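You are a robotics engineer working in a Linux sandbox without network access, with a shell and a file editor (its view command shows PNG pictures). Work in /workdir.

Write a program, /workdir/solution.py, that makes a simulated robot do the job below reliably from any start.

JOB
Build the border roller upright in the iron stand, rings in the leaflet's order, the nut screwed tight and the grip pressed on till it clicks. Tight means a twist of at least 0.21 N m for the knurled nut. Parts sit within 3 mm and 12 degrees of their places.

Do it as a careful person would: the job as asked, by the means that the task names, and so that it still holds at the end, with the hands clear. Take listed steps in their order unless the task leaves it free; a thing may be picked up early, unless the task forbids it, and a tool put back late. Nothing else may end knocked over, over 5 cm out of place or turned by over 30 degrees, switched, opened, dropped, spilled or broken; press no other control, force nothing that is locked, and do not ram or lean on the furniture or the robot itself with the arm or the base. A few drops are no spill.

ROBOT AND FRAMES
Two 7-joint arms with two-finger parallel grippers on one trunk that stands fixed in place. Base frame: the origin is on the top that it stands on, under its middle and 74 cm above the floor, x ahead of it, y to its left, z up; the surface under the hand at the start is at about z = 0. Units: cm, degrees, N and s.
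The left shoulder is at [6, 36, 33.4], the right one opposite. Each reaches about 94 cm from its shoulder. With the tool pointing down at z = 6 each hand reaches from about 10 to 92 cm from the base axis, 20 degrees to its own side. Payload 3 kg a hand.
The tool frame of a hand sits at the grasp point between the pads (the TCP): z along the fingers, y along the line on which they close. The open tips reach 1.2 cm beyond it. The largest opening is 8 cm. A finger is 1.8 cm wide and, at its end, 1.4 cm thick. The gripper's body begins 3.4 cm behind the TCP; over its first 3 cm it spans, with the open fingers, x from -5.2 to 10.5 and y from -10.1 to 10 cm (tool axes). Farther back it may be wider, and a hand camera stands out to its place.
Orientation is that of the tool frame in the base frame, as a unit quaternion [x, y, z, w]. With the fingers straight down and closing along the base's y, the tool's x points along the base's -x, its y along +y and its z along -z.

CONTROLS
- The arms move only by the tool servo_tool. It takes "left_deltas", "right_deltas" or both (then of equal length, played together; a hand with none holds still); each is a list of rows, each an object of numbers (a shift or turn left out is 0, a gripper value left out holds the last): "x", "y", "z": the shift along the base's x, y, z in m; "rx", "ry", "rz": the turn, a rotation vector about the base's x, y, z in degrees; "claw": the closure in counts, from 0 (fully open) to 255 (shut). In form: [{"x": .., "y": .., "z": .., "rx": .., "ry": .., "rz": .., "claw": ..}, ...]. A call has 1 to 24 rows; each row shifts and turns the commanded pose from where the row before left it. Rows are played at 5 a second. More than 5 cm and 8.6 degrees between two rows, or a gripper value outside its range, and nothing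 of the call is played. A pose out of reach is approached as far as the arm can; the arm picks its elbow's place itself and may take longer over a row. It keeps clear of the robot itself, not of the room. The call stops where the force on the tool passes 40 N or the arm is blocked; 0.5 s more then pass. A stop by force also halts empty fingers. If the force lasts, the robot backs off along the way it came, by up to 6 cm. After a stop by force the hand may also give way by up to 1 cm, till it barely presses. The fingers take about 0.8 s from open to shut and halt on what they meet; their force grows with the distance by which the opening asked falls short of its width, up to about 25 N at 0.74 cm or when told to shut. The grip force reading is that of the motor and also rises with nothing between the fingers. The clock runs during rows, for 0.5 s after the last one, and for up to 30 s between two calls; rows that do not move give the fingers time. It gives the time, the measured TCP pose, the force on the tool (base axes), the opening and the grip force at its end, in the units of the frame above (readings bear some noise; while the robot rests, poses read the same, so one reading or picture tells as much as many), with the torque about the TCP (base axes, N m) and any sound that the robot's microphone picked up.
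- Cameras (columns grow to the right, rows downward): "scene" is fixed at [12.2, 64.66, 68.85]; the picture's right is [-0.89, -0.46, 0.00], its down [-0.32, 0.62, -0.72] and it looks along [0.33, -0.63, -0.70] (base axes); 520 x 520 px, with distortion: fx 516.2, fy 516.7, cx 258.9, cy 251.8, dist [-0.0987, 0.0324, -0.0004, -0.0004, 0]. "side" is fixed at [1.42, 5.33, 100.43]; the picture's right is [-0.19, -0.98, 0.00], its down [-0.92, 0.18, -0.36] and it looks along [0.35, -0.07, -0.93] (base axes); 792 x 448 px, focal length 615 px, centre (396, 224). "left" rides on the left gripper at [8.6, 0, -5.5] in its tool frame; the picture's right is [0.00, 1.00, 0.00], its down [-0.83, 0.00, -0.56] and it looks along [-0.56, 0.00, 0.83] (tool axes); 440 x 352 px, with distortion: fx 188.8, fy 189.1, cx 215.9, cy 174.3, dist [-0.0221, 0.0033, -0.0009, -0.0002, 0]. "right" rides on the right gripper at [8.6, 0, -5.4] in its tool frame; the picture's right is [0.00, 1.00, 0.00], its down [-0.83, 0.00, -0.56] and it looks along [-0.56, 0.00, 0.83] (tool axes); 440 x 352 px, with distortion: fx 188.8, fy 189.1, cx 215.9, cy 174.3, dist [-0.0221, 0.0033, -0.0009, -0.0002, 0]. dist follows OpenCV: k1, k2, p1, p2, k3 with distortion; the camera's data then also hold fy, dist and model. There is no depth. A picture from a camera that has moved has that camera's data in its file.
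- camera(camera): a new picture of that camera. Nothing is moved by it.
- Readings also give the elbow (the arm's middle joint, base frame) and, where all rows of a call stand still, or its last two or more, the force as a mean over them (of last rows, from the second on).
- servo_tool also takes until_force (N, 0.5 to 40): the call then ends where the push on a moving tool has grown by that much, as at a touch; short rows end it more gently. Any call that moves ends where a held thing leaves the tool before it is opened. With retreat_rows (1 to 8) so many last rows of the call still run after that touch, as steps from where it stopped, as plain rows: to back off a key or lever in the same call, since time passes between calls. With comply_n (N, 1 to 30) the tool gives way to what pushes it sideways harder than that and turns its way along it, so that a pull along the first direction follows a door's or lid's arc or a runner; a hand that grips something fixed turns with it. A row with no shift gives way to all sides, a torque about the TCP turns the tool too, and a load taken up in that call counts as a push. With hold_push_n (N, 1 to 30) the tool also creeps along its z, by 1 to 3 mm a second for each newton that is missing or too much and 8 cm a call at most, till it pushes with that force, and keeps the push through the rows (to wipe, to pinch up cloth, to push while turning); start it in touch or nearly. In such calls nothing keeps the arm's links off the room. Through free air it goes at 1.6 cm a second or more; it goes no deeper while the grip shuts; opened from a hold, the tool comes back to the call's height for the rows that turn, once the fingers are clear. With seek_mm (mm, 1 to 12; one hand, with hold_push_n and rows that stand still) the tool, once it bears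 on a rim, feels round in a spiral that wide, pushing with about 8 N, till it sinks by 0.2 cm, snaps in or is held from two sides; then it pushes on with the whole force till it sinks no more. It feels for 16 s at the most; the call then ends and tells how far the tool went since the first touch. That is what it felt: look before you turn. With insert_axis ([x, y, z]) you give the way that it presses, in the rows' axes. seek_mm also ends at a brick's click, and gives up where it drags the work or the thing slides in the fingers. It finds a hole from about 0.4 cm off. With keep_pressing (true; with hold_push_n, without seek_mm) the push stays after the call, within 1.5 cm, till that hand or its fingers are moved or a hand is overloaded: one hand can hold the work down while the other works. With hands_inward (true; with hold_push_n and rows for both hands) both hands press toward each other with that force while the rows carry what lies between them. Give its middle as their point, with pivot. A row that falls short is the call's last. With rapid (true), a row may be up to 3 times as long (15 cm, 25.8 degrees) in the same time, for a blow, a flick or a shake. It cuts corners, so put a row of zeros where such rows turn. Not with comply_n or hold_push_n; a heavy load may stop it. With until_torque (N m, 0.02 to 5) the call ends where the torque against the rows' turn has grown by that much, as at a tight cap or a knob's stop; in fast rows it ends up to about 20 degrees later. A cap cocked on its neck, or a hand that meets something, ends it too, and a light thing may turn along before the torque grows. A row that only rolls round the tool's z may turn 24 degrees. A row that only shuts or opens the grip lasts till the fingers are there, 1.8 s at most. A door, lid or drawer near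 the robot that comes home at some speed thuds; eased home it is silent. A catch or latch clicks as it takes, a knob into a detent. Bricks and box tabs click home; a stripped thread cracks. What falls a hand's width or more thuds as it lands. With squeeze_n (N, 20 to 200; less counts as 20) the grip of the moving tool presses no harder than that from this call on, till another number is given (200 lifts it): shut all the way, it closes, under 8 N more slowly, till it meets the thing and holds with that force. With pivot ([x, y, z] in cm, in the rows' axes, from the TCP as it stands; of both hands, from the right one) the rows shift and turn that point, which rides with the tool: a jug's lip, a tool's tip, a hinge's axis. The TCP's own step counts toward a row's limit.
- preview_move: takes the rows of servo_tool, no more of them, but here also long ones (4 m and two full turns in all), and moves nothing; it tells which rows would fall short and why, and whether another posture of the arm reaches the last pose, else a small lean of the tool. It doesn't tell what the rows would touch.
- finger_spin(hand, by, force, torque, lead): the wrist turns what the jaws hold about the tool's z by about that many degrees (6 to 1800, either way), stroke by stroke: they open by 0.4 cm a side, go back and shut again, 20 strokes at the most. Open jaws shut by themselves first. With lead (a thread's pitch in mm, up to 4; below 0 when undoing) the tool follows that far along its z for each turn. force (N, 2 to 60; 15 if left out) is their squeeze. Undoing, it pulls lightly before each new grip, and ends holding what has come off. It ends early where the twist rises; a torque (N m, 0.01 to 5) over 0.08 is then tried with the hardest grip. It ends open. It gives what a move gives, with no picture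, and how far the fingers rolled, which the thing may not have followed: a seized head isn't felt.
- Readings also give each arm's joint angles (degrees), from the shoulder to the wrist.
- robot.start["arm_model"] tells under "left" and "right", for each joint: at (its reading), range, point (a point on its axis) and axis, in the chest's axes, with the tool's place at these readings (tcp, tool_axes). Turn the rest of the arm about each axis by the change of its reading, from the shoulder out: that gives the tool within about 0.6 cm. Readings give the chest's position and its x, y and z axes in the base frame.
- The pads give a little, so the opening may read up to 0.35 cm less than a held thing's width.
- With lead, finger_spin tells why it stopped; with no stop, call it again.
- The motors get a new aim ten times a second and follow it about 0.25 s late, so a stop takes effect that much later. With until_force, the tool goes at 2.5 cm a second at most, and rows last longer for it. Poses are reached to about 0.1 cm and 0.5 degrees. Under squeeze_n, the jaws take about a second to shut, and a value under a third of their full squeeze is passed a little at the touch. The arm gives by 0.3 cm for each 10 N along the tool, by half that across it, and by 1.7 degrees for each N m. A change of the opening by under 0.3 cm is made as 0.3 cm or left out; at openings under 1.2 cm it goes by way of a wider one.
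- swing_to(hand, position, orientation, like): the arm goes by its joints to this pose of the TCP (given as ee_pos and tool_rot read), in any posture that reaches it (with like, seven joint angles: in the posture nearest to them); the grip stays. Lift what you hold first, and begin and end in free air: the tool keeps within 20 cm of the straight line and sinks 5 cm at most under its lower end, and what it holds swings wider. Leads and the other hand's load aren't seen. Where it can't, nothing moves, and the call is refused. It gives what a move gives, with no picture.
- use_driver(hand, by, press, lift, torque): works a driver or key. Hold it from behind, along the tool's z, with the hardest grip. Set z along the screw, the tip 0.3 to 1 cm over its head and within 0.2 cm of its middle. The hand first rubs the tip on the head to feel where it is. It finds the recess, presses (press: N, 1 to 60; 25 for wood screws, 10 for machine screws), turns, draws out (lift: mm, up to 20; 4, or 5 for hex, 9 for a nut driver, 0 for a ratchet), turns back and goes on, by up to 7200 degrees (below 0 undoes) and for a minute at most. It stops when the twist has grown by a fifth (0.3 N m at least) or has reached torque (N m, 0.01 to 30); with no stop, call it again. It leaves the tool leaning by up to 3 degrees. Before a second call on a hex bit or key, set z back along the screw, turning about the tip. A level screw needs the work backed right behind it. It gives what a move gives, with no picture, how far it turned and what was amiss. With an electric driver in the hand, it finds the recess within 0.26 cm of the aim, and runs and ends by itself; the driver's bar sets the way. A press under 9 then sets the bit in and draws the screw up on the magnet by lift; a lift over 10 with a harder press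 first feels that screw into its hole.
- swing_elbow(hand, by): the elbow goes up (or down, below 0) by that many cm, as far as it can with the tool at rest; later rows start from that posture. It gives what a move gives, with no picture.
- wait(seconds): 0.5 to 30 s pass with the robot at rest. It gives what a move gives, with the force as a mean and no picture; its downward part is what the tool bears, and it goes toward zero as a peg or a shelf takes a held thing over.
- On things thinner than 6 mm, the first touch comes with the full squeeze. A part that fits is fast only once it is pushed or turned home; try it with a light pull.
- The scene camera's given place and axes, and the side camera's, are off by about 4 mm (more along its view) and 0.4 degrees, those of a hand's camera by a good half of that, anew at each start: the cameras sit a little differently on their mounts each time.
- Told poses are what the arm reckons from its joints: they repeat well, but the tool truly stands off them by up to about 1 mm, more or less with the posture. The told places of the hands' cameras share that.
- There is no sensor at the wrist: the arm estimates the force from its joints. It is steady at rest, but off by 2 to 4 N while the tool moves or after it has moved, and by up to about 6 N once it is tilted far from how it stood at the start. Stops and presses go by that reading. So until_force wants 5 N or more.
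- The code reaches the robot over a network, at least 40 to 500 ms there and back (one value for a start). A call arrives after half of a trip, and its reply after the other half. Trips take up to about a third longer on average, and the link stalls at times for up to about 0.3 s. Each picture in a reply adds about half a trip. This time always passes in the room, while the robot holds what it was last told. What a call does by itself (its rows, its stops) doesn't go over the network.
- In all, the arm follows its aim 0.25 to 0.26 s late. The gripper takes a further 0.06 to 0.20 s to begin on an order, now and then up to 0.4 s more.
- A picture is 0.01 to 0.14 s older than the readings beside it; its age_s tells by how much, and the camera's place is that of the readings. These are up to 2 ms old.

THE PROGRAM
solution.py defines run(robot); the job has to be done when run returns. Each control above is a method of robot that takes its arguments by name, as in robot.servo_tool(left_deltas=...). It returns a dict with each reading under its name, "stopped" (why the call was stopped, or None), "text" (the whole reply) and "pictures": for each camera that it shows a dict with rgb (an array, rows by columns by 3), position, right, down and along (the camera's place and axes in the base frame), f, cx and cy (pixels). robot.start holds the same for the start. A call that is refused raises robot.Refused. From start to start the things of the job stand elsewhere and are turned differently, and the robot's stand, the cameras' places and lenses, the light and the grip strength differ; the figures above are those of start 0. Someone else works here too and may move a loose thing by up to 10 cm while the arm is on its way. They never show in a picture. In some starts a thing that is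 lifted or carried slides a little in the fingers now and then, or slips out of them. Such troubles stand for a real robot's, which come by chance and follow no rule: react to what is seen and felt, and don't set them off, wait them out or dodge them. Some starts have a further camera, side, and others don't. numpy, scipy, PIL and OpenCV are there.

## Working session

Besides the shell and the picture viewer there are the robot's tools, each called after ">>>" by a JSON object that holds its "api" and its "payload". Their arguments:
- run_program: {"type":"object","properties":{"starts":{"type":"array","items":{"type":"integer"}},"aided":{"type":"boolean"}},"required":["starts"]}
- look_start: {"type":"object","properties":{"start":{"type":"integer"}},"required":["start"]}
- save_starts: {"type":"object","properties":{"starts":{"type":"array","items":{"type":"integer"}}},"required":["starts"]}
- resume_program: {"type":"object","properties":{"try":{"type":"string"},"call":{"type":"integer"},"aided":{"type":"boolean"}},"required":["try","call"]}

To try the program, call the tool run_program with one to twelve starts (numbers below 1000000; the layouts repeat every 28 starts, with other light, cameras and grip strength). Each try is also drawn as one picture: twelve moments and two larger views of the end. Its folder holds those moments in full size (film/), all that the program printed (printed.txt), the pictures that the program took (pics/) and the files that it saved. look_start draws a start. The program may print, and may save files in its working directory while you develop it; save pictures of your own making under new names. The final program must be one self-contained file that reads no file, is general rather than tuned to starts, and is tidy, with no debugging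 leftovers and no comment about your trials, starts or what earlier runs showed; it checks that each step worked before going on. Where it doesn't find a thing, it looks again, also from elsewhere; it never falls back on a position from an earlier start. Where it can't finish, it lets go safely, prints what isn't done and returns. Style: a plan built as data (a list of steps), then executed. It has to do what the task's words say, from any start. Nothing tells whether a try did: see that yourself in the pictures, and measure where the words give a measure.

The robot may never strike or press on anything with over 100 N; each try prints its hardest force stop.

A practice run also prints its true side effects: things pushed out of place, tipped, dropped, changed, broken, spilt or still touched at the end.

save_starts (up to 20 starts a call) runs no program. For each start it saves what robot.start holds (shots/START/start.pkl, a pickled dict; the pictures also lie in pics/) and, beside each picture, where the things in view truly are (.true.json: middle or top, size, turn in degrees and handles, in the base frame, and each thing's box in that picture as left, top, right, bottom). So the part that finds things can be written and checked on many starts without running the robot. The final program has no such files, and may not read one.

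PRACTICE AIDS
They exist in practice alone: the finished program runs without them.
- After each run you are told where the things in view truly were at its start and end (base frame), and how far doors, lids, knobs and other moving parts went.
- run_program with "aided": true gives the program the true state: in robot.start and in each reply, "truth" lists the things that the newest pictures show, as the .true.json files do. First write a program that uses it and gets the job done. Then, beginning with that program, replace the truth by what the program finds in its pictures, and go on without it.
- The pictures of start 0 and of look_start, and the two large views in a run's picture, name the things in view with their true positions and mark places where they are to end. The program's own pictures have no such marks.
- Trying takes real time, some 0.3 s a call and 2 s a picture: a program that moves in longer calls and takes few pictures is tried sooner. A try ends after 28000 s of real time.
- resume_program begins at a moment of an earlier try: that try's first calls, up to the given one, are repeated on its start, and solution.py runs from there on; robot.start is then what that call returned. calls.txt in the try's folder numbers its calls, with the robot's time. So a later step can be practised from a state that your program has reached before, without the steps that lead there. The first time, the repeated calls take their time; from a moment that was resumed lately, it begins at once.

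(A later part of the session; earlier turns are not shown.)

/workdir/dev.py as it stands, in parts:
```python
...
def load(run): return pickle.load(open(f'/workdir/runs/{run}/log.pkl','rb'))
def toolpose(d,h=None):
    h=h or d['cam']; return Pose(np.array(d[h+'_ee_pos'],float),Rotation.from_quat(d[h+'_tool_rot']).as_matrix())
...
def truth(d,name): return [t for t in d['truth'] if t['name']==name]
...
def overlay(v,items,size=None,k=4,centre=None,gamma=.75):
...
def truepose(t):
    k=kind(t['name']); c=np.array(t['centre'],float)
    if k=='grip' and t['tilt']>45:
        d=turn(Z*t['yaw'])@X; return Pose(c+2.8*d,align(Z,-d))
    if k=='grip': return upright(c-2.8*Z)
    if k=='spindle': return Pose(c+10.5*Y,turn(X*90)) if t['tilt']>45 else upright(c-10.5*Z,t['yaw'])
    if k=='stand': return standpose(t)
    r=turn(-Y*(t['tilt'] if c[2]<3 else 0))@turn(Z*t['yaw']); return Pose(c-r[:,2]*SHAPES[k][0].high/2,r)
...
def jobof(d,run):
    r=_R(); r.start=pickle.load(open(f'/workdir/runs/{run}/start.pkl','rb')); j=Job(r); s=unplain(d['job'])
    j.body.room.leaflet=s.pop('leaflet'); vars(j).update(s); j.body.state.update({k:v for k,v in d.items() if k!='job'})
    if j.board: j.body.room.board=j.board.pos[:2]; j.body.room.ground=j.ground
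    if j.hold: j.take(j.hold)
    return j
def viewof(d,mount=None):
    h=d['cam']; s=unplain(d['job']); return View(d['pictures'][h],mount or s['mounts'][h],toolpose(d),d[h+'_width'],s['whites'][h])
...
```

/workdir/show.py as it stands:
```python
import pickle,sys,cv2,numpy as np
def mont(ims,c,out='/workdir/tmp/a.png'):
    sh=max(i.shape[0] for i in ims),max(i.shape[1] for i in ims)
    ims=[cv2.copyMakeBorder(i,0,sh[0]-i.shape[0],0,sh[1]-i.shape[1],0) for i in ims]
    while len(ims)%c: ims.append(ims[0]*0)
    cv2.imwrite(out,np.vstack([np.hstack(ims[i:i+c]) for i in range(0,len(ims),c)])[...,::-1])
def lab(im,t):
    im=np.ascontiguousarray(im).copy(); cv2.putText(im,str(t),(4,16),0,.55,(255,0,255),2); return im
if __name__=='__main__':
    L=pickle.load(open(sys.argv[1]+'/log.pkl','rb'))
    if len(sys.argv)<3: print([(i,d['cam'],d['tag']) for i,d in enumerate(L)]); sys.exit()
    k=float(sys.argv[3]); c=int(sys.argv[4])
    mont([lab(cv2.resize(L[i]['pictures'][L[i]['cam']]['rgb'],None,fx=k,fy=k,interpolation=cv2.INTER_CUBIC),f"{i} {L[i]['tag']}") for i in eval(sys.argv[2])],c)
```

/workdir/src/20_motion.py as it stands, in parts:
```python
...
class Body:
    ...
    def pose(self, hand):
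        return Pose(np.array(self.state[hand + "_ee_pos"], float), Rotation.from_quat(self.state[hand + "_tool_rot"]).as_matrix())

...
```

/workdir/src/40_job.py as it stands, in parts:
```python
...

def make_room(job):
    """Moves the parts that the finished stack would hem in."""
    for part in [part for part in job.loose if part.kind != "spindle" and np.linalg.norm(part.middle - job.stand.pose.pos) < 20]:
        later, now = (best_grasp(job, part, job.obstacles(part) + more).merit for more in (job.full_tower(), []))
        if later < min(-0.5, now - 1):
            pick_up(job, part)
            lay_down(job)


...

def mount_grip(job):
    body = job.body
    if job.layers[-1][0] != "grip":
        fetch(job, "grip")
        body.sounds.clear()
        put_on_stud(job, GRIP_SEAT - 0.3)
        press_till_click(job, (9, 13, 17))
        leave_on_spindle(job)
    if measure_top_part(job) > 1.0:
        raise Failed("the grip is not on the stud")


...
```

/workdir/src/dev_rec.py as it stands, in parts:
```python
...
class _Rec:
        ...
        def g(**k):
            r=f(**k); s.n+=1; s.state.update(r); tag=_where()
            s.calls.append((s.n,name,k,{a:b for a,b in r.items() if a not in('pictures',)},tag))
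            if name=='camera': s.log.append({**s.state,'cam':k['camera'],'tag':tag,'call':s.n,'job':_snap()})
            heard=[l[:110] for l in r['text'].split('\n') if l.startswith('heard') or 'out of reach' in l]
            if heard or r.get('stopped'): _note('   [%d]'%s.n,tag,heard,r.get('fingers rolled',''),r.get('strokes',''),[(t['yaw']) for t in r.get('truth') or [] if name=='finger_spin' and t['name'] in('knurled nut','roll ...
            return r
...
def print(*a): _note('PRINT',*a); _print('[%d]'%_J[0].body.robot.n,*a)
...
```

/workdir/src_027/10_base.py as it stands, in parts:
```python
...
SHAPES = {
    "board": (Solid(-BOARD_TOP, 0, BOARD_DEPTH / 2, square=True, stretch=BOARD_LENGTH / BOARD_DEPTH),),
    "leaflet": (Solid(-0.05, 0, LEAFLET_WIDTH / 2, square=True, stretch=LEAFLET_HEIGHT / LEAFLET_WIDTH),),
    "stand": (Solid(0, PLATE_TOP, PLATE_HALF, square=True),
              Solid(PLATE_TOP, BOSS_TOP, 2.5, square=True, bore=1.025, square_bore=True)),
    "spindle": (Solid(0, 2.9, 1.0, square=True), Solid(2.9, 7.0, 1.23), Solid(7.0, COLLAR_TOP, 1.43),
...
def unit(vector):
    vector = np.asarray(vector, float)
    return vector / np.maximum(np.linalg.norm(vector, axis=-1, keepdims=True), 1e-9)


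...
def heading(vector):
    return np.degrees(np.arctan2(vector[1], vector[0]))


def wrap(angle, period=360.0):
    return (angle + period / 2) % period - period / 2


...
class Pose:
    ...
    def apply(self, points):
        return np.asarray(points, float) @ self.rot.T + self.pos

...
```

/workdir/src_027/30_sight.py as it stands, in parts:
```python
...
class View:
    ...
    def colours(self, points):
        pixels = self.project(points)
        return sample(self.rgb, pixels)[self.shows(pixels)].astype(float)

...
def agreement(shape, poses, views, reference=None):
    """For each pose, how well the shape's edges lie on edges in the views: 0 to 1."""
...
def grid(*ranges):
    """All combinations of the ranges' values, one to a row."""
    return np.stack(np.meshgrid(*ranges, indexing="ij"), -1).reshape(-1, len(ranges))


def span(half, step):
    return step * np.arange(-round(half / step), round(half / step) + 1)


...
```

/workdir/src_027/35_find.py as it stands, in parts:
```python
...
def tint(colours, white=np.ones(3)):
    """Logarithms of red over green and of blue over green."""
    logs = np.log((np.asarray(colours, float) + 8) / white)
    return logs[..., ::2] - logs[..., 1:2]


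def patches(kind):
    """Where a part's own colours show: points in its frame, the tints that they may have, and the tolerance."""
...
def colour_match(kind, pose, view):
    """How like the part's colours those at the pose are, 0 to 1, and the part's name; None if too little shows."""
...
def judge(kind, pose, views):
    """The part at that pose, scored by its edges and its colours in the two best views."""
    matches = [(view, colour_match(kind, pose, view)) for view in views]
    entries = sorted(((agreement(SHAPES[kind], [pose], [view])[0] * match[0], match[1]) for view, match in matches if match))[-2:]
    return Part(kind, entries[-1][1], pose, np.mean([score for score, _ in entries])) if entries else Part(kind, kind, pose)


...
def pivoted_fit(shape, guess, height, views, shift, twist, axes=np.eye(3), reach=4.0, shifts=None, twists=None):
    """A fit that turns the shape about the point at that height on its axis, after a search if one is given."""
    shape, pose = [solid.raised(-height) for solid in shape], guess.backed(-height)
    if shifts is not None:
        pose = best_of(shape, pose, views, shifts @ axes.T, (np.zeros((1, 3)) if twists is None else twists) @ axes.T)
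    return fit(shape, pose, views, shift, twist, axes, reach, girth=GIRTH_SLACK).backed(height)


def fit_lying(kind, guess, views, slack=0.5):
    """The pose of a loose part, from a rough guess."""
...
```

```bash
cd /workdir && cat > t_grip.py <<'E'
from dev import *
ims=[]
for run,c0,c1 in (('029_start148',404,413),('029_start150',372,377),('029_start158',446,452),('027_start124',450,462)):
    L=load(run)
    for d in [d for d in L if c0<d['call']<=c1 and d['tag'].endswith(('reach_part','pick_up'))]:
        j=jobof(d,run); p=[p for p in j.loose if p.kind=='grip'][0]; v=viewof(d); t=truepose(truth(d,'wooden grip')[0])
        f=fit_lying('grip',p.pose,[v])
        print(run,d['call'],'est',p.middle,'%.0f'%heading(p.pose.axis),'true',t.apply(2.8*Z),'%.0f'%heading(t.axis),'judge est %.2f fit %.2f true %.2f'%tuple(judge('grip',q,[v]).score for q in (p.pose,f,t)))
        ims.append(lab(overlay(v,[(SHAPES['grip'],f)],(390,390),k=3),f'{run[-3:]} {d["call"]}'))
mont(ims,4)
E
python t_grip.py
```

```text
029_start148 411 est [ 33.86 -45.84   1.9 ] 103 true [ 33.5 -46.1   1.9] 12 judge est 0.24 fit 0.40 true 0.05
029_start148 413 est [ 33.7 -46.1   1.9] 112 true [ 33.5 -46.1   1.9] 12 judge est 0.32 fit 0.36 true 0.03
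029_start150 375 est [ 47.51 -47.72   1.9 ] 168 true [ 47.6 -47.3   1.9] -106 judge est 0.34 fit 0.65 true 0.11
029_start150 377 est [ 47.46 -47.31   1.9 ] 164 true [ 47.6 -47.3   1.9] -106 judge est 0.20 fit 0.25 true 0.11
029_start158 450 est [ 36.98 -41.01   1.9 ] -62 true [ 36.7 -41.1   1.9] -143 judge est 0.41 fit 0.42 true 0.01
029_start158 452 est [ 37.04 -40.95   1.9 ] -65 true [ 36.7 -41.1   1.9] -143 judge est 0.30 fit 0.39 true 0.02
027_start124 460 est [ 29.55 -11.38   1.9 ] 129 true [ 29.2 -11.7   1.9] 120 judge est 0.35 fit 0.40 true 0.54
027_start124 462 est [ 29.51 -11.41   1.9 ] 132 true [ 29.2 -11.7   1.9] 120 judge est 0.31 fit 0.32 true 0.41
```

View /workdir/tmp/a.png

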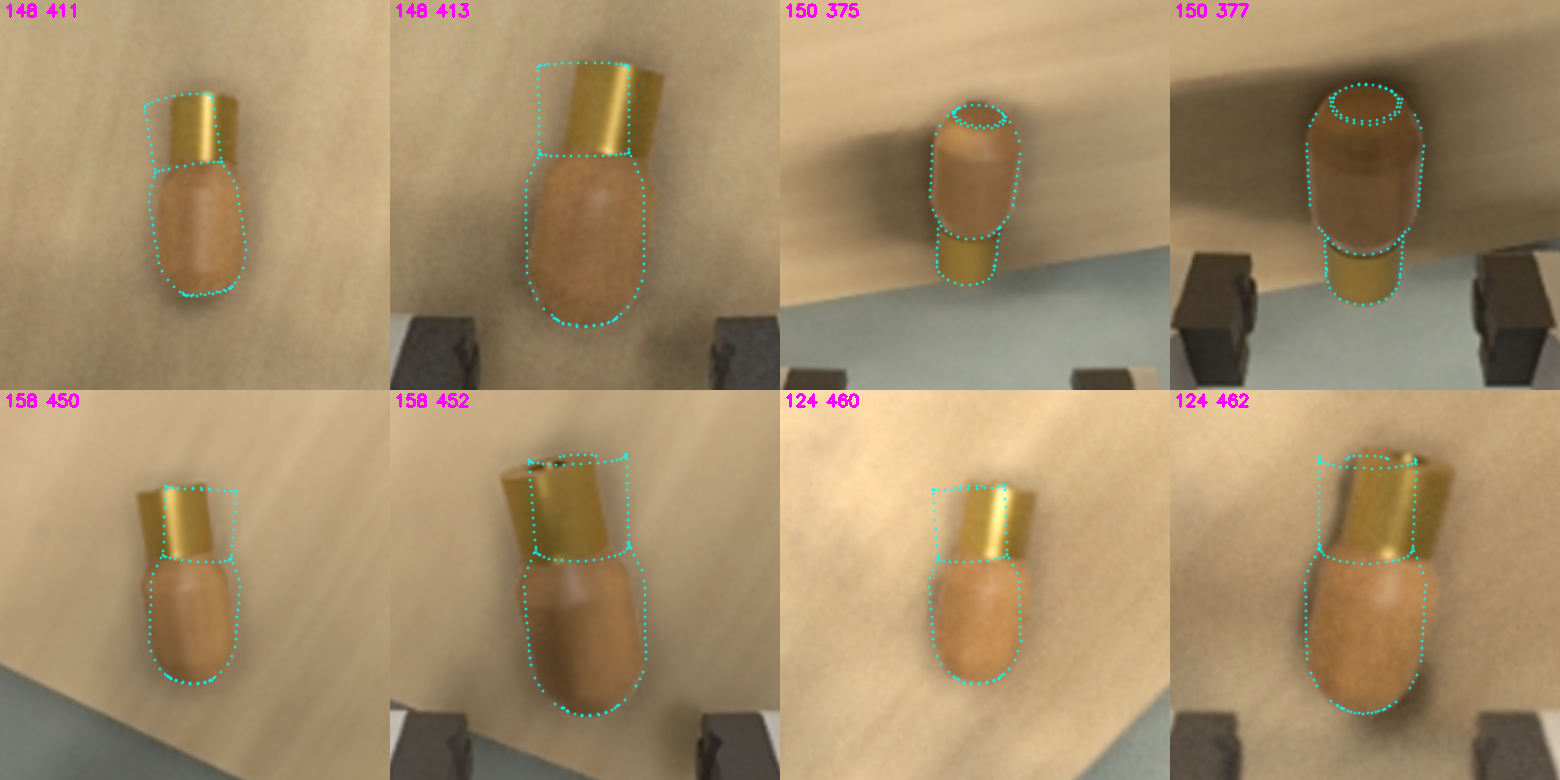

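```bash
cd /workdir && cat > t_grip2.py <<'E'
from dev import *
import os
def search_fit(guess,views,slack=.5):
    shape=SHAPES['grip']; axes=np.array([unit(np.cross(guess.axis,Z)),unit(guess.axis*[1,1,0]),Z]).T
    return pivoted_fit(shape,guess,2.8,views,(.2,slack,.2),(2,0,3),axes,reach=3,shifts=grid(span(.6,.1),span(.4,.2),[0]),twists=np.outer(span(21,3),Z))
for run in sorted(os.path.basename(r) for p in('025','026','027','029') for r in glob.glob(f'runs/{p}_*')):
    try: L=load(run)
    except Exception: continue
    for d in [d for d in L if d['tag'].startswith(('mount_grip','make_room')) and d['tag'].endswith(('reach_part','pick_up'))]:
        try: j=jobof(d,run)
        except Exception: continue
        p=min(j.loose,key=lambda p:np.linalg.norm(p.middle-toolpose(d).pos))
        if p.kind!='grip' or not truth(d,'wooden grip'): continue
        v=viewof(d); t=np.array(truth(d,'wooden grip')[0]['centre'])
        if np.linalg.norm(t-p.middle)>2: continue
        f=fit_lying('grip',p.pose,[v]); t0=time.time(); g=search_fit(p.pose,[v]); t0=time.time()-t0
        cols=[np.median(v.colours(g.apply(pts)),axis=0) for pts,_,_ in patches('grip')]
        e=lambda q:np.linalg.norm((q.apply(2.8*Z)-t)[:2])
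        print(run[:3],run[9:],d['call'],'err %.2f %.2f %.2f'%(e(p.pose),e(f),e(g)),'dyaw %.0f'%wrap(heading(g.axis)-heading(f.axis)),'agree %.2f %.2f'%tuple(agreement(SHAPES['grip'],[q],[v])[0] for q in(f,g)),'col %.2f'%colour_match('grip',g,v)[0],tint(cols[0],v.white),int(cols[0][1]),tint(cols[1],v.white),'%.2fs'%t0)
E
python t_grip2.py
```

```text
026 111 502 err 0.24 0.10 0.10 dyaw -0 agree 0.65 0.65 col 0.86 [ 0.24 -0.37] 151 [ 0.27 -0.96] 0.06s
026 111 504 err 0.10 0.14 0.14 dyaw 0 agree 0.74 0.74 col 0.98 [ 0.27 -0.43] 145 [ 0.27 -0.9 ] 0.07s
026 111 516 err 0.03 0.12 0.12 dyaw -0 agree 0.56 0.56 col 0.99 [ 0.33 -0.53] 104 [ 0.27 -0.96] 0.06s
026 111 518 err 0.12 0.10 0.10 dyaw 0 agree 0.52 0.52 col 0.92 [ 0.36 -0.59] 87 [ 0.26 -0.94] 0.07s
026 87 468 err 0.07 0.11 0.11 dyaw 0 agree 0.59 0.59 col 0.99 [ 0.29 -0.42] 111 [ 0.26 -0.89] 0.06s
026 87 470 err 0.11 0.18 0.18 dyaw -0 agree 0.64 0.64 col 1.00 [ 0.34 -0.52] 92 [ 0.25 -0.9 ] 0.07s
026 89 419 err 0.12 0.05 0.05 dyaw -0 agree 0.62 0.62 col 0.99 [ 0.3  -0.46] 167 [ 0.28 -0.96] 0.06s
026 89 421 err 0.05 0.13 0.13 dyaw -0 agree 0.69 0.69 col 0.96 [ 0.33 -0.58] 125 [ 0.29 -0.95] 0.07s
026 89 437 err 0.62 0.50 0.14 dyaw -0 agree 0.45 0.57 col 0.99 [ 0.3  -0.52] 151 [ 0.26 -0.92] 0.06s
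026 89 439 err 0.50 0.17 0.16 dyaw -0 agree 0.57 0.56 col 0.98 [ 0.32 -0.55] 103 [ 0.27 -0.93] 0.07s
026 89 466 err 0.06 0.15 0.15 dyaw 0 agree 0.58 0.58 col 0.96 [ 0.32 -0.53] 128 [ 0.3 -1. ] 0.06s
026 89 468 err 0.15 0.15 0.15 dyaw -0 agree 0.59 0.59 col 0.95 [ 0.36 -0.58] 113 [ 0.28 -0.93] 0.07s
027 117 388 err 0.26 0.11 0.11 dyaw 0 agree 0.62 0.62 col 0.88 [ 0.27 -0.36] 129 [ 0.29 -0.97] 0.06s
027 117 390 err 0.11 0.08 0.08 dyaw 0 agree 0.62 0.62 col 0.97 [ 0.29 -0.41] 139 [ 0.29 -0.95] 0.07s
027 117 401 err 0.18 0.06 0.06 dyaw 0 agree 0.61 0.61 col 0.99 [ 0.31 -0.5 ] 151 [ 0.28 -0.95] 0.06s
027 117 403 err 0.06 0.06 0.06 dyaw -0 agree 0.61 0.60 col 0.99 [ 0.33 -0.53] 100 [ 0.28 -0.9 ] 0.07s
027 123 379 err 0.12 0.04 0.04 dyaw 0 agree 0.61 0.61 col 1.00 [ 0.31 -0.5 ] 87 [ 0.26 -0.91] 0.06s
027 123 381 err 0.04 0.08 0.08 dyaw -0 agree 0.61 0.61 col 1.00 [ 0.32 -0.52] 70 [ 0.26 -0.91] 0.07s
027 124 460 err 0.48 0.43 0.07 dyaw -12 agree 0.46 0.58 col 0.96 [ 0.35 -0.57] 119 [ 0.27 -0.97] 0.05s
027 124 462 err 0.43 0.38 0.10 dyaw -11 agree 0.40 0.60 col 0.84 [ 0.38 -0.61] 93 [ 0.29 -0.97] 0.07s
027 124 483 err 0.12 0.11 0.12 dyaw -0 agree 0.57 0.59 col 0.99 [ 0.35 -0.55] 86 [ 0.31 -0.82] 0.06s
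027 124 485 err 0.11 0.15 0.15 dyaw -0 agree 0.70 0.70 col 0.91 [ 0.36 -0.57] 68 [ 0.27 -1.05] 0.06s
029 141 374 err 0.04 0.12 0.12 dyaw 0 agree 0.65 0.65 col 0.99 [ 0.33 -0.5 ] 104 [ 0.27 -0.93] 0.06s
029 141 376 err 0.12 0.16 0.16 dyaw -0 agree 0.60 0.60 col 0.99 [ 0.35 -0.54] 92 [ 0.26 -0.9 ] 0.06s
029 142 466 err 0.15 0.10 0.11 dyaw -0 agree 0.60 0.60 col 0.98 [ 0.32 -0.5 ] 96 [ 0.27 -0.97] 0.05s
029 142 468 err 0.10 0.15 0.15 dyaw 0 agree 0.60 0.59 col 0.98 [ 0.35 -0.55] 73 [ 0.25 -0.94] 0.07s
029 142 489 err 0.38 0.12 0.12 dyaw -0 agree 0.58 0.58 col 0.98 [ 0.32 -0.44] 79 [ 0.28 -0.96] 0.05s
029 142 491 err 0.12 0.19 0.20 dyaw 0 agree 0.61 0.61 col 0.93 [ 0.35 -0.59] 61 [ 0.26 -0.94] 0.06s
029 146 408 err 0.09 0.16 0.16 dyaw -0 agree 0.65 0.65 col 0.95 [ 0.32 -0.52] 69 [ 0.28 -1.03] 0.05s
029 146 410 err 0.16 0.17 0.17 dyaw 0 agree 0.65 0.65 col 0.98 [ 0.32 -0.55] 55 [ 0.26 -0.94] 0.06s
029 147 410 err 0.10 0.12 0.12 dyaw 0 agree 0.60 0.60 col 0.99 [ 0.29 -0.47] 137 [ 0.27 -0.93] 0.06s
029 147 412 err 0.12 0.10 0.10 dyaw -0 agree 0.57 0.57 col 0.98 [ 0.31 -0.56] 94 [ 0.25 -0.89] 0.06s
029 148 411 err 0.45 0.20 0.09 dyaw -10 agree 0.49 0.61 col 0.98 [ 0.29 -0.41] 105 [ 0.27 -0.95] 0.06s
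029 148 413 err 0.20 0.25 0.10 dyaw -11 agree 0.42 0.59 col 0.99 [ 0.33 -0.53] 78 [ 0.27 -0.94] 0.06s
029 148 453 err 0.16 0.11 0.12 dyaw 0 agree 0.51 0.51 col 1.00 [ 0.33 -0.5 ] 103 [ 0.26 -0.92] 0.05s
029 148 455 err 0.11 0.08 0.08 dyaw 0 agree 0.52 0.52 col 0.99 [ 0.33 -0.54] 92 [ 0.27 -0.89] 0.06s
029 150 375 err 0.42 0.14 0.13 dyaw -0 agree 0.65 0.65 col 1.00 [ 0.34 -0.52] 78 [ 0.28 -0.8 ] 0.06s
029 150 377 err 0.14 0.22 0.22 dyaw 0 agree 0.59 0.59 col 0.42 [ 0.39 -0.71] 45 [ 0.27 -0.67] 0.07s
029 150 398 err 0.10 0.04 0.04 dyaw 0 agree 0.64 0.64 col 0.96 [ 0.33 -0.5 ] 115 [ 0.3  -1.01] 0.05s
029 150 400 err 0.04 0.07 0.07 dyaw -0 agree 0.68 0.68 col 0.96 [ 0.36 -0.57] 108 [ 0.29 -0.96] 0.06s
029 155 424 err 0.26 0.10 0.10 dyaw -0 agree 0.65 0.65 col 1.00 [ 0.32 -0.45] 105 [ 0.25 -0.9 ] 0.06s
029 155 426 err 0.10 0.08 0.08 dyaw -0 agree 0.71 0.71 col 0.98 [ 0.33 -0.56] 52 [ 0.27 -0.94] 0.06s
029 156 399 err 0.14 0.03 0.03 dyaw -0 agree 0.68 0.68 col 0.99 [ 0.31 -0.42] 85 [ 0.25 -0.92] 0.05s
029 156 401 err 0.03 0.03 0.03 dyaw 0 agree 0.74 0.74 col 1.00 [ 0.32 -0.49] 68 [ 0.24 -0.89] 0.06s
029 156 518 err 0.37 0.09 0.09 dyaw -0 agree 0.75 0.75 col 0.96 [ 0.28 -0.42] 128 [ 0.26 -0.98] 0.05s
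029 156 520 err 0.09 0.08 0.08 dyaw -0 agree 0.74 0.74 col 1.00 [ 0.31 -0.49] 130 [ 0.24 -0.93] 0.06s
029 158 450 err 0.29 0.37 0.05 dyaw 11 agree 0.44 0.64 col 0.99 [ 0.33 -0.53] 89 [ 0.28 -0.96] 0.05s
029 158 452 err 0.37 0.34 0.05 dyaw 8 agree 0.42 0.62 col 0.94 [ 0.33 -0.59] 67 [ 0.25 -0.93] 0.06s
029 158 473 err 0.10 0.05 0.05 dyaw -0 agree 0.62 0.62 col 0.90 [ 0.29 -0.37] 106 [ 0.27 -0.96] 0.06s
029 158 475 err 0.05 0.05 0.05 dyaw 0 agree 0.59 0.59 col 0.88 [ 0.3  -0.35] 97 [ 0.28 -0.93] 0.06s
029 158 487 err 0.05 0.02 0.02 dyaw 0 agree 0.62 0.62 col 1.00 [ 0.32 -0.51] 104 [ 0.26 -0.91] 0.05s
029 158 489 err 0.02 0.08 0.08 dyaw -0 agree 0.64 0.64 col 0.99 [ 0.33 -0.54] 83 [ 0.25 -0.9 ] 0.06s
029 159 406 err 0.19 0.05 0.05 dyaw -0 agree 0.64 0.64 col 1.00 [ 0.32 -0.5 ] 118 [ 0.25 -0.9 ] 0.05s
029 159 408 err 0.05 0.05 0.05 dyaw 0 agree 0.65 0.64 col 1.00 [ 0.29 -0.46] 101 [ 0.27 -0.9 ] 0.06s
029 163 382 err 0.15 0.09 0.09 dyaw -0 agree 0.61 0.61 col 0.98 [ 0.31 -0.53] 147 [ 0.28 -0.96] 0.06s
029 163 384 err 0.09 0.08 0.09 dyaw 0 agree 0.59 0.59 col 0.98 [ 0.32 -0.55] 120 [ 0.27 -0.9 ] 0.06s
029 166 386 err 0.35 0.15 0.15 dyaw -0 agree 0.69 0.69 col 1.00 [ 0.3  -0.44] 75 [ 0.29 -0.88] 0.06s
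029 166 388 err 0.15 0.14 0.14 dyaw 0 agree 0.74 0.74 col 0.95 [ 0.33 -0.58] 50 [ 0.25 -0.92] 0.07s
```

```bash
cd /workdir && ls && wc -l src/*.py && cat build.sh && cat src/35_find.py
```

```text
build.sh
dev.py
e1.py
e10.py
e11.py
e12.py
e2.py
e3.py
e4.py
e5.py
e6.py
e7.py
e8.py
e9.py
exp_prev.py
geo.py
lay.py
mont.py
pics
runs
shots
show.py
solution.py
src
src_027
start0
t1.py
t_a.py
t_calls.py
t_grip.py
t_grip2.py
t_hand.py
t_loose.py
t_mc.py
t_moved.py
t_near.py
t_plan.py
t_route.py
t_short.py
t_survey.py
tmp
xlib.py
   195 src/10_base.py
   363 src/20_motion.py
   195 src/30_sight.py
   262 src/35_find.py
   818 src/40_job.py
    93 src/dev_rec.py
    10 src/dev_test.py
  1936 total
#!/bin/bash
cd /workdir
if [ "$1" = final ]; then cat src/[0-9]*.py > solution.py; else cat src/[0-9]*.py src/dev_rec.py > solution.py; fi
python3 -c "import ast;ast.parse(open('solution.py').read())" && wc -l solution.py


# ---------------------------------------------------------------- finding the parts

TINTS = {"red": (0.85, -0.22), "yellow": (0.22, -1.1), "green": (-0.52, -0.41), "blue": (-0.33, 0.39), "purple": (0.38, 0.48),
         "board": (0.15, -0.31), "grey": (0.0, 0.0), "pale wood": (0.1, -0.25), "dark wood": (0.33, -0.48), "brass": (0.22, -0.8)}
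RING_COLOURS = ("red", "yellow", "green", "blue", "purple")
SCAN_YAWS = {"ring": range(0, 90, 22), "flange": [0], "spacer": [0], "nut": [0], "stand": range(0, 90, 4),
             "grip": range(0, 360, 10), "spindle": range(0, 360, 3)}
LEAST_SCORE = {"ring": 0.58, "flange": 0.52, "spacer": 0.52, "nut": 0.5, "stand": 0.5, "grip": 0.4, "spindle": 0.48}
GIRTH_SLACK = 0.015


def kind_of(name):
    return "ring" if name in RING_COLOURS else name


@dataclass(eq=False)
class Part:
    """name is the kind, or the colour of a ring."""
    kind: str
    name: str
    pose: Pose
    score: float = 0.0

    @property
    def shape(self):
        return SHAPES[self.kind]

    @property
    def middle(self):
        return self.pose.apply(Z * self.shape[-1].high / 2)

    def balls(self):
        """Centres, in the part's frame, and radii of balls that roughly fill it."""
        if self.kind in DISCS:
            return np.array([(0, 0, self.shape[0].high / 2, self.shape[0].size)])
        return np.array([(0, 0, z, 1.4) for z in np.arange(1, self.shape[-1].high, 2.0)])

    def overlaps(self, other):
        mine, theirs = (part.pose.apply(part.balls()[:, :3])[:, :2] for part in (self, other))
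        return np.linalg.norm(mine[:, None] - theirs, axis=2).min() < 0.7 * (self.balls()[0, 3] + other.balls()[0, 3])

    def cylinders(self):
        """Upright cylinders that cover it, as the room takes them."""
        if self.kind == "stand":
            corners = self.pose.apply(grid([-3, 3], [-3, 3], [PLATE_TOP]))
            return [(x, y, 3.3, z) for x, y, z in corners] + [(*self.pose.pos[:2], 3.3, self.pose.pos[2] + BOSS_TOP)]
        rise = self.shape[0].high / 2 + self.shape[0].size * np.sin(np.radians(self.pose.tilt)) if self.kind in DISCS else 1.4
        return [(x, y, ball[3], z + rise) for ball, (x, y, z) in zip(self.balls(), self.pose.apply(self.balls()[:, :3]))]


def resting(kind, middle, yaw, ground=BOARD_TOP):
    """The pose of a part that lies with its middle over that point."""
    if kind not in ("spindle", "grip"):
        return upright([*middle[:2], ground], yaw)
    rot = turn(Z * yaw) @ turn(Y * 90)
    height = 1.6 if kind == "spindle" else 1.3
    return Pose(np.array([*middle[:2], ground + height]) - rot[:, 2] * SHAPES[kind][-1].high / 2, rot)


def scan(view, kind, low, high, keep, step=0.2):
    """The places between two corners where a part seen from above best matches the view: (score, middle, yaw)."""
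    height = {"spindle": 2.5, "grip": 1.8}.get(kind, 1.4)
    rim = int(np.ceil(max(SHAPES[kind][-1].high / 2, 1.5 * SHAPES[kind][0].size) / step)) + 2
    xs, ys = (np.arange(a - rim * step, b + rim * step, step) for a, b in zip(low, high))
    image, shown = view.flatten(grid(xs, ys, [height]).reshape(len(xs), len(ys), 3))
    tensor, shown = edge_tensor(image), ndimage.binary_erosion(shown, iterations=2)
    ways = np.arange(0, 180, 15)
    maps = [(200 * np.where(shown, credit(edge_strength(tensor, (turn(Z * way) @ X)[1::-1])), 0.1)).astype(np.uint16) for way in ways]
    rows, columns = len(xs) - 2 * rim, len(ys) - 2 * rim
    pose = resting(kind, np.zeros(2), 0)
    points, tangents = visible_edges(SHAPES[kind], pose.inverse().apply(500 * Z), 0.0005)
    chosen = np.flatnonzero((np.abs(pose.apply(points)[:, 2] - height) < 1.2) & (np.abs(tangents @ pose.rot[2]) < 0.5))
    chosen = chosen[::len(chosen) // 70 + 1]
    best, best_yaw = np.zeros((rows, columns), np.uint16), np.zeros((rows, columns), np.int16)
    for yaw in SCAN_YAWS[kind]:
        pose = resting(kind, np.zeros(2), yaw)
        cells = (pose.apply(points[chosen])[:, :2] / step).round().astype(int) + rim
        bins = np.round((heading(pose.rot @ tangents[chosen].T) + 90) / 15).astype(int) % len(ways)
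        total = np.zeros_like(best)
        for (i, j), way in zip(cells, bins):
            total += maps[way][i:i + rows, j:j + columns]
        best_yaw[total > best] = yaw
        best = np.maximum(best, total)
    peaks = np.argwhere((best == cv2.dilate(best, np.ones((13, 13), np.uint8))) & (best > 0.3 * 200 * len(chosen)))
    found = [(best[i, j] / 200 / len(chosen), np.array([xs[i + rim], ys[j + rim]]), best_yaw[i, j]) for i, j in peaks]
    return sorted(found, key=lambda entry: -entry[0])[:keep]


def tint(colours, white=np.ones(3)):
    """Logarithms of red over green and of blue over green."""
    logs = np.log((np.asarray(colours, float) + 8) / white)
    return logs[..., ::2] - logs[..., 1:2]


def patches(kind):
    """Where a part's own colours show: points in its frame, the tints that they may have, and the tolerance."""
    def along(low, high):
        return np.outer(np.linspace(low, high, 12), Z)

    def face(radius):
        return turn(np.outer(np.arange(0, 360, 30), Z)) @ (radius * X) + SHAPES[kind][0].high * Z

    if kind == "spindle":
        return [(along(9, 17), ["grey"], 0.3), (along(0.5, 6.5), ["dark wood"], 0.22)]
    if kind == "grip":
        return [(along(2.7, 5.1), ["dark wood"], 0.22), (grid([-0.55, 0.55], [-0.55, 0.55], [0.4, 0.9, 1.4]), ["brass"], 0.5)]
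    return [{"stand": (face(4.5), ["grey"], 0.25), "ring": (face(1.6), RING_COLOURS, 0.5), "flange": (face(1.55), ["grey"], 0.22),
             "spacer": (face(1.35), ["pale wood"], 0.25), "nut": (face(1.0), ["brass"], 0.5)}[kind]]


def colour_match(kind, pose, view):
    """How like the part's colours those at the pose are, 0 to 1, and the part's name; None if too little shows."""
    likeness, name = 1.0, kind
    for points, tints, slack in patches(kind):
        colours = view.colours(pose.apply(points))
        if len(colours) < 7:
            return None
        colour = np.median(colours, axis=0)
        miss, nearest = min((np.linalg.norm(tint(colour, view.white) - TINTS[name]), name) for name in tints)
        glaring = np.median(colour) > 235 and kind != "ring"
        likeness *= max(0.9 * glaring, 1 / (1 + (miss / slack) ** 4))
        name = nearest if kind == "ring" else kind
    return likeness, name


def judge(kind, pose, views):
    """The part at that pose, scored by its edges and its colours in the two best views."""
    matches = [(view, colour_match(kind, pose, view)) for view in views]
    entries = sorted(((agreement(SHAPES[kind], [pose], [view])[0] * match[0], match[1]) for view, match in matches if match))[-2:]
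    return Part(kind, entries[-1][1], pose, np.mean([score for score, _ in entries])) if entries else Part(kind, kind, pose)


def clear_views(kind, pose, views):
    """The views in which nothing seems to hide the part."""
    scores = [judge(kind, pose, [view]).score for view in views]
    return [view for view, score in zip(views, scores) if score >= 0.6 * max(scores)]


def pivoted_fit(shape, guess, height, views, shift, twist, axes=np.eye(3), reach=4.0, shifts=None, twists=None):
    """A fit that turns the shape about the point at that height on its axis, after a search if one is given."""
    shape, pose = [solid.raised(-height) for solid in shape], guess.backed(-height)
    if shifts is not None:
        pose = best_of(shape, pose, views, shifts @ axes.T, (np.zeros((1, 3)) if twists is None else twists) @ axes.T)
    return fit(shape, pose, views, shift, twist, axes, reach, girth=GIRTH_SLACK).backed(height)


def fit_lying(kind, guess, views, slack=0.5):
    """The pose of a loose part, from a rough guess."""
    shape = SHAPES[kind]
    if kind == "stand":
        return fit(shape, guess, views, (slack, slack, 0.05), (0, 0, 5))
    if kind not in DISCS:
        axes = np.array([unit(np.cross(guess.axis, Z)), unit(guess.axis * [1, 1, 0]), Z]).T
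        return pivoted_fit(shape, guess, shape[-1].high / 2, views, (slack, slack, 0.2), (2, 3 * (kind == "spindle"), 6), axes)
    pose = fit(shape, guess, views, (slack, slack, 0.2), (6, 6, 0), reach=4, girth=GIRTH_SLACK)
    if kind == "ring":
        pose = best_of(shape, pose, views, twists=np.outer(span(42, 6), pose.axis))
        pose = fit(shape, pose, views, 0.1, (3, 3, 6), reach=2, girth=GIRTH_SLACK)
    return pose


def detect(views, wanted, low, high, ground, known=()):
    """The best-matching parts between two corners, no more of each name than wanted, apart from the known ones.

    ground gives the height of the surface at a point, or None where no part can lie."""
    candidates = []
    for kind in sorted({kind_of(name) for name in wanted}):
        count = sum(kind_of(name) == kind for name in wanted)
        spots = [(*spot, view) for view in views for spot in scan(view, kind, low, high, count + 9)]
        guesses = [(judge(kind, resting(kind, middle, yaw, ground(middle)), [view]), view)
                   for _, middle, yaw, view in spots if ground(middle) is not None]
        tried = []
        for guess, view in sorted(guesses, key=lambda entry: -entry[0].score):
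            if len(tried) < count + 6 and all(np.linalg.norm(guess.middle - other) > 1.5 for other in tried):
                tried.append(guess.middle)
                pose = fit_lying(kind, guess.pose, [view])
                candidates.append(judge(kind, fit_lying(kind, pose, clear_views(kind, pose, views), 0.2), views))
    found, missing = [], list(wanted)
    for part in sorted(candidates, key=lambda part: LEAST_SCORE[part.kind] - part.score):
        if part.name in missing and part.score > LEAST_SCORE[part.kind] and not any(part.overlaps(other) for other in [*known, *found]):
            missing.remove(part.name)
            found.append(part)
    return found


def find_board(views, near):
    """The board, which lies under the given point with its length across the robot's front."""
    shape, pose = SHAPES["board"], upright([*near[:2], BOARD_TOP])
    pose = best_of(shape, pose, views, np.outer(span(12, 0.25), X), np.outer(span(5, 0.5), Z))
    pose = best_of(shape, pose, views, np.outer(span(30, 0.25), pose.rot[:, 1]))
    return fit(shape, pose, views, (0.5, 0.5, 0), (0, 0, 1))


def find_leaflet(views, board):
    """The sheet that leans behind the board, with x to the reader's right and y up the page."""
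    rot = board.rot @ turn(-90 * Z) @ turn(X * (90 - LEAFLET_LEAN))
    foot = board.apply([BOARD_DEPTH / 2 + 3.6, 0, LEAFLET_LEDGE - BOARD_TOP])
    shape, guess = SHAPES["leaflet"], Pose(foot + rot[:, 1] * LEAFLET_HEIGHT / 2, rot)
    pose = best_of(shape, guess, views, grid(span(2.1, 0.3), span(16, 0.3), [0]), np.outer(span(3, 1), Z))
    return fit(shape, pose, views, (0.5, 0.5, 0.05), (0.2, 0.2, 2))


def read_order(view, sheet):
    """The rings' colours in the order of the leaflet's steps 4 to 8, and how far the next best reading lags behind."""
    costs = []
    for step in range(3, 8):
        corner = np.array([-10.05 + 10.05 * (step % 4), 11.75 - 8.75 * (step // 4), 0])
        tints = []
        for offset in ([-1.05, -0.9, 0], [-5.05, -5.45, 0]):
            paper = view.colours(sheet.apply(corner + offset + grid(span(2, 0.2), span(1.2, 0.2), [0])))
            ring = view.colours(sheet.apply(corner + offset + grid(span(0.9, 0.1), span(0.6, 0.1), [0])))
            if len(ring) < 200:
                return None, 0.0
            shades = tint(ring, np.median(paper[paper.sum(axis=1) >= np.percentile(paper.sum(axis=1), 60)], axis=0) + 8)
            tints.append(shades[np.argsort(np.linalg.norm(shades, axis=1))[-len(ring) // 4:]].mean(axis=0))
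        costs.append([1 - unit(np.mean(tints, axis=0)) @ unit(TINTS[colour]) for colour in RING_COLOURS])
    readings = sorted((np.array(costs)[range(5), order].sum(), order) for order in permutations(range(5)))
    return [RING_COLOURS[i] for i in readings[0][1]], readings[1][0] - 2 * readings[0][0]


def fit_held(kind, expected, view):
    """Where a part sits in the hand, and the fit's score. It may have slid or swung between the pads."""
    shape, tool, swing = SHAPES[kind][:3 if kind == "grip" else None], view.tool, 3 if kind in DISCS else 1.5
    guess, height = tool @ expected, float(expected.inverse().pos[2].clip(0, SHAPES[kind][-1].high))
    search = {"shifts": grid(span(1.2, 0.15), [0], span(0.9, 0.15)), "twists": np.outer(span(24, 2 * swing), Y)}
    poses = [pivoted_fit(shape, guess, height, [view], (0.15, 0.04, 0.12), (0.7, swing, 0.7), tool.rot, **extra) for extra in ({}, search)]
    scores = [agreement(shape, [pose], [view])[0] for pose in poses]
    pose = poses[int(scores[1] > scores[0] + 0.03)]
    if kind == "ring":
        turned = best_of(shape, pose, [view], twists=np.outer(span(42, 3), pose.axis))
        gain = np.diff(agreement(shape, [pose], [view]).tolist() + agreement(shape, [turned], [view]).tolist())
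        pose = turned if gain > 0.02 else pose
    return tool.inverse() @ pose, max(scores)


def tower_shape(layers):
    """The spindle from its collar up, with the parts on it, which are given as (name, height over its foot)."""
    threaded = [replace(solid, bore=0.0).raised(height) for name, height in layers for solid in SHAPES[kind_of(name)]]
    return [*SHAPES["spindle"][2:], *threaded]


def fit_tower(layers, guess, views, slack=0.15):
    """The standing spindle's pose, taken mostly from its upper end, and the fit's score."""
    shape = tower_shape(layers)
    shifts = grid(span(slack * 2, 0.1), span(slack * 2, 0.1), [0])
    pose = pivoted_fit(shape, guess, SPINDLE_LENGTH - 1, views, (slack, slack, 0.04), (0.3, 0.3, 1), reach=3, shifts=shifts)
    return pose, agreement(shape, [pose], views)[0]


def height_on_spindle(name, spindle, lowest, view):
    """How high over the spindle's foot a threaded part sits, and the match's score."""
    kind = kind_of(name)
    shape = [replace(solid, bore=0.0) for solid in SHAPES[kind]]
    found = []
    for height in np.arange(lowest - 0.6, SPINDLE_LENGTH + 0.3, 0.3):
        match = colour_match(kind, spindle.backed(-height), view)
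        if match and match[1] == name and match[0] > 0.3:
            pose = fit(shape, spindle.backed(-height), [view], (0.06, 0.06, 0.2), (1, 1, 0), reach=2.5)
            found.append((agreement(shape, [pose], [view])[0] * match[0], pose.pos[2] - spindle.pos[2]))
    return max(found, default=(0.0, lowest))[::-1]
```

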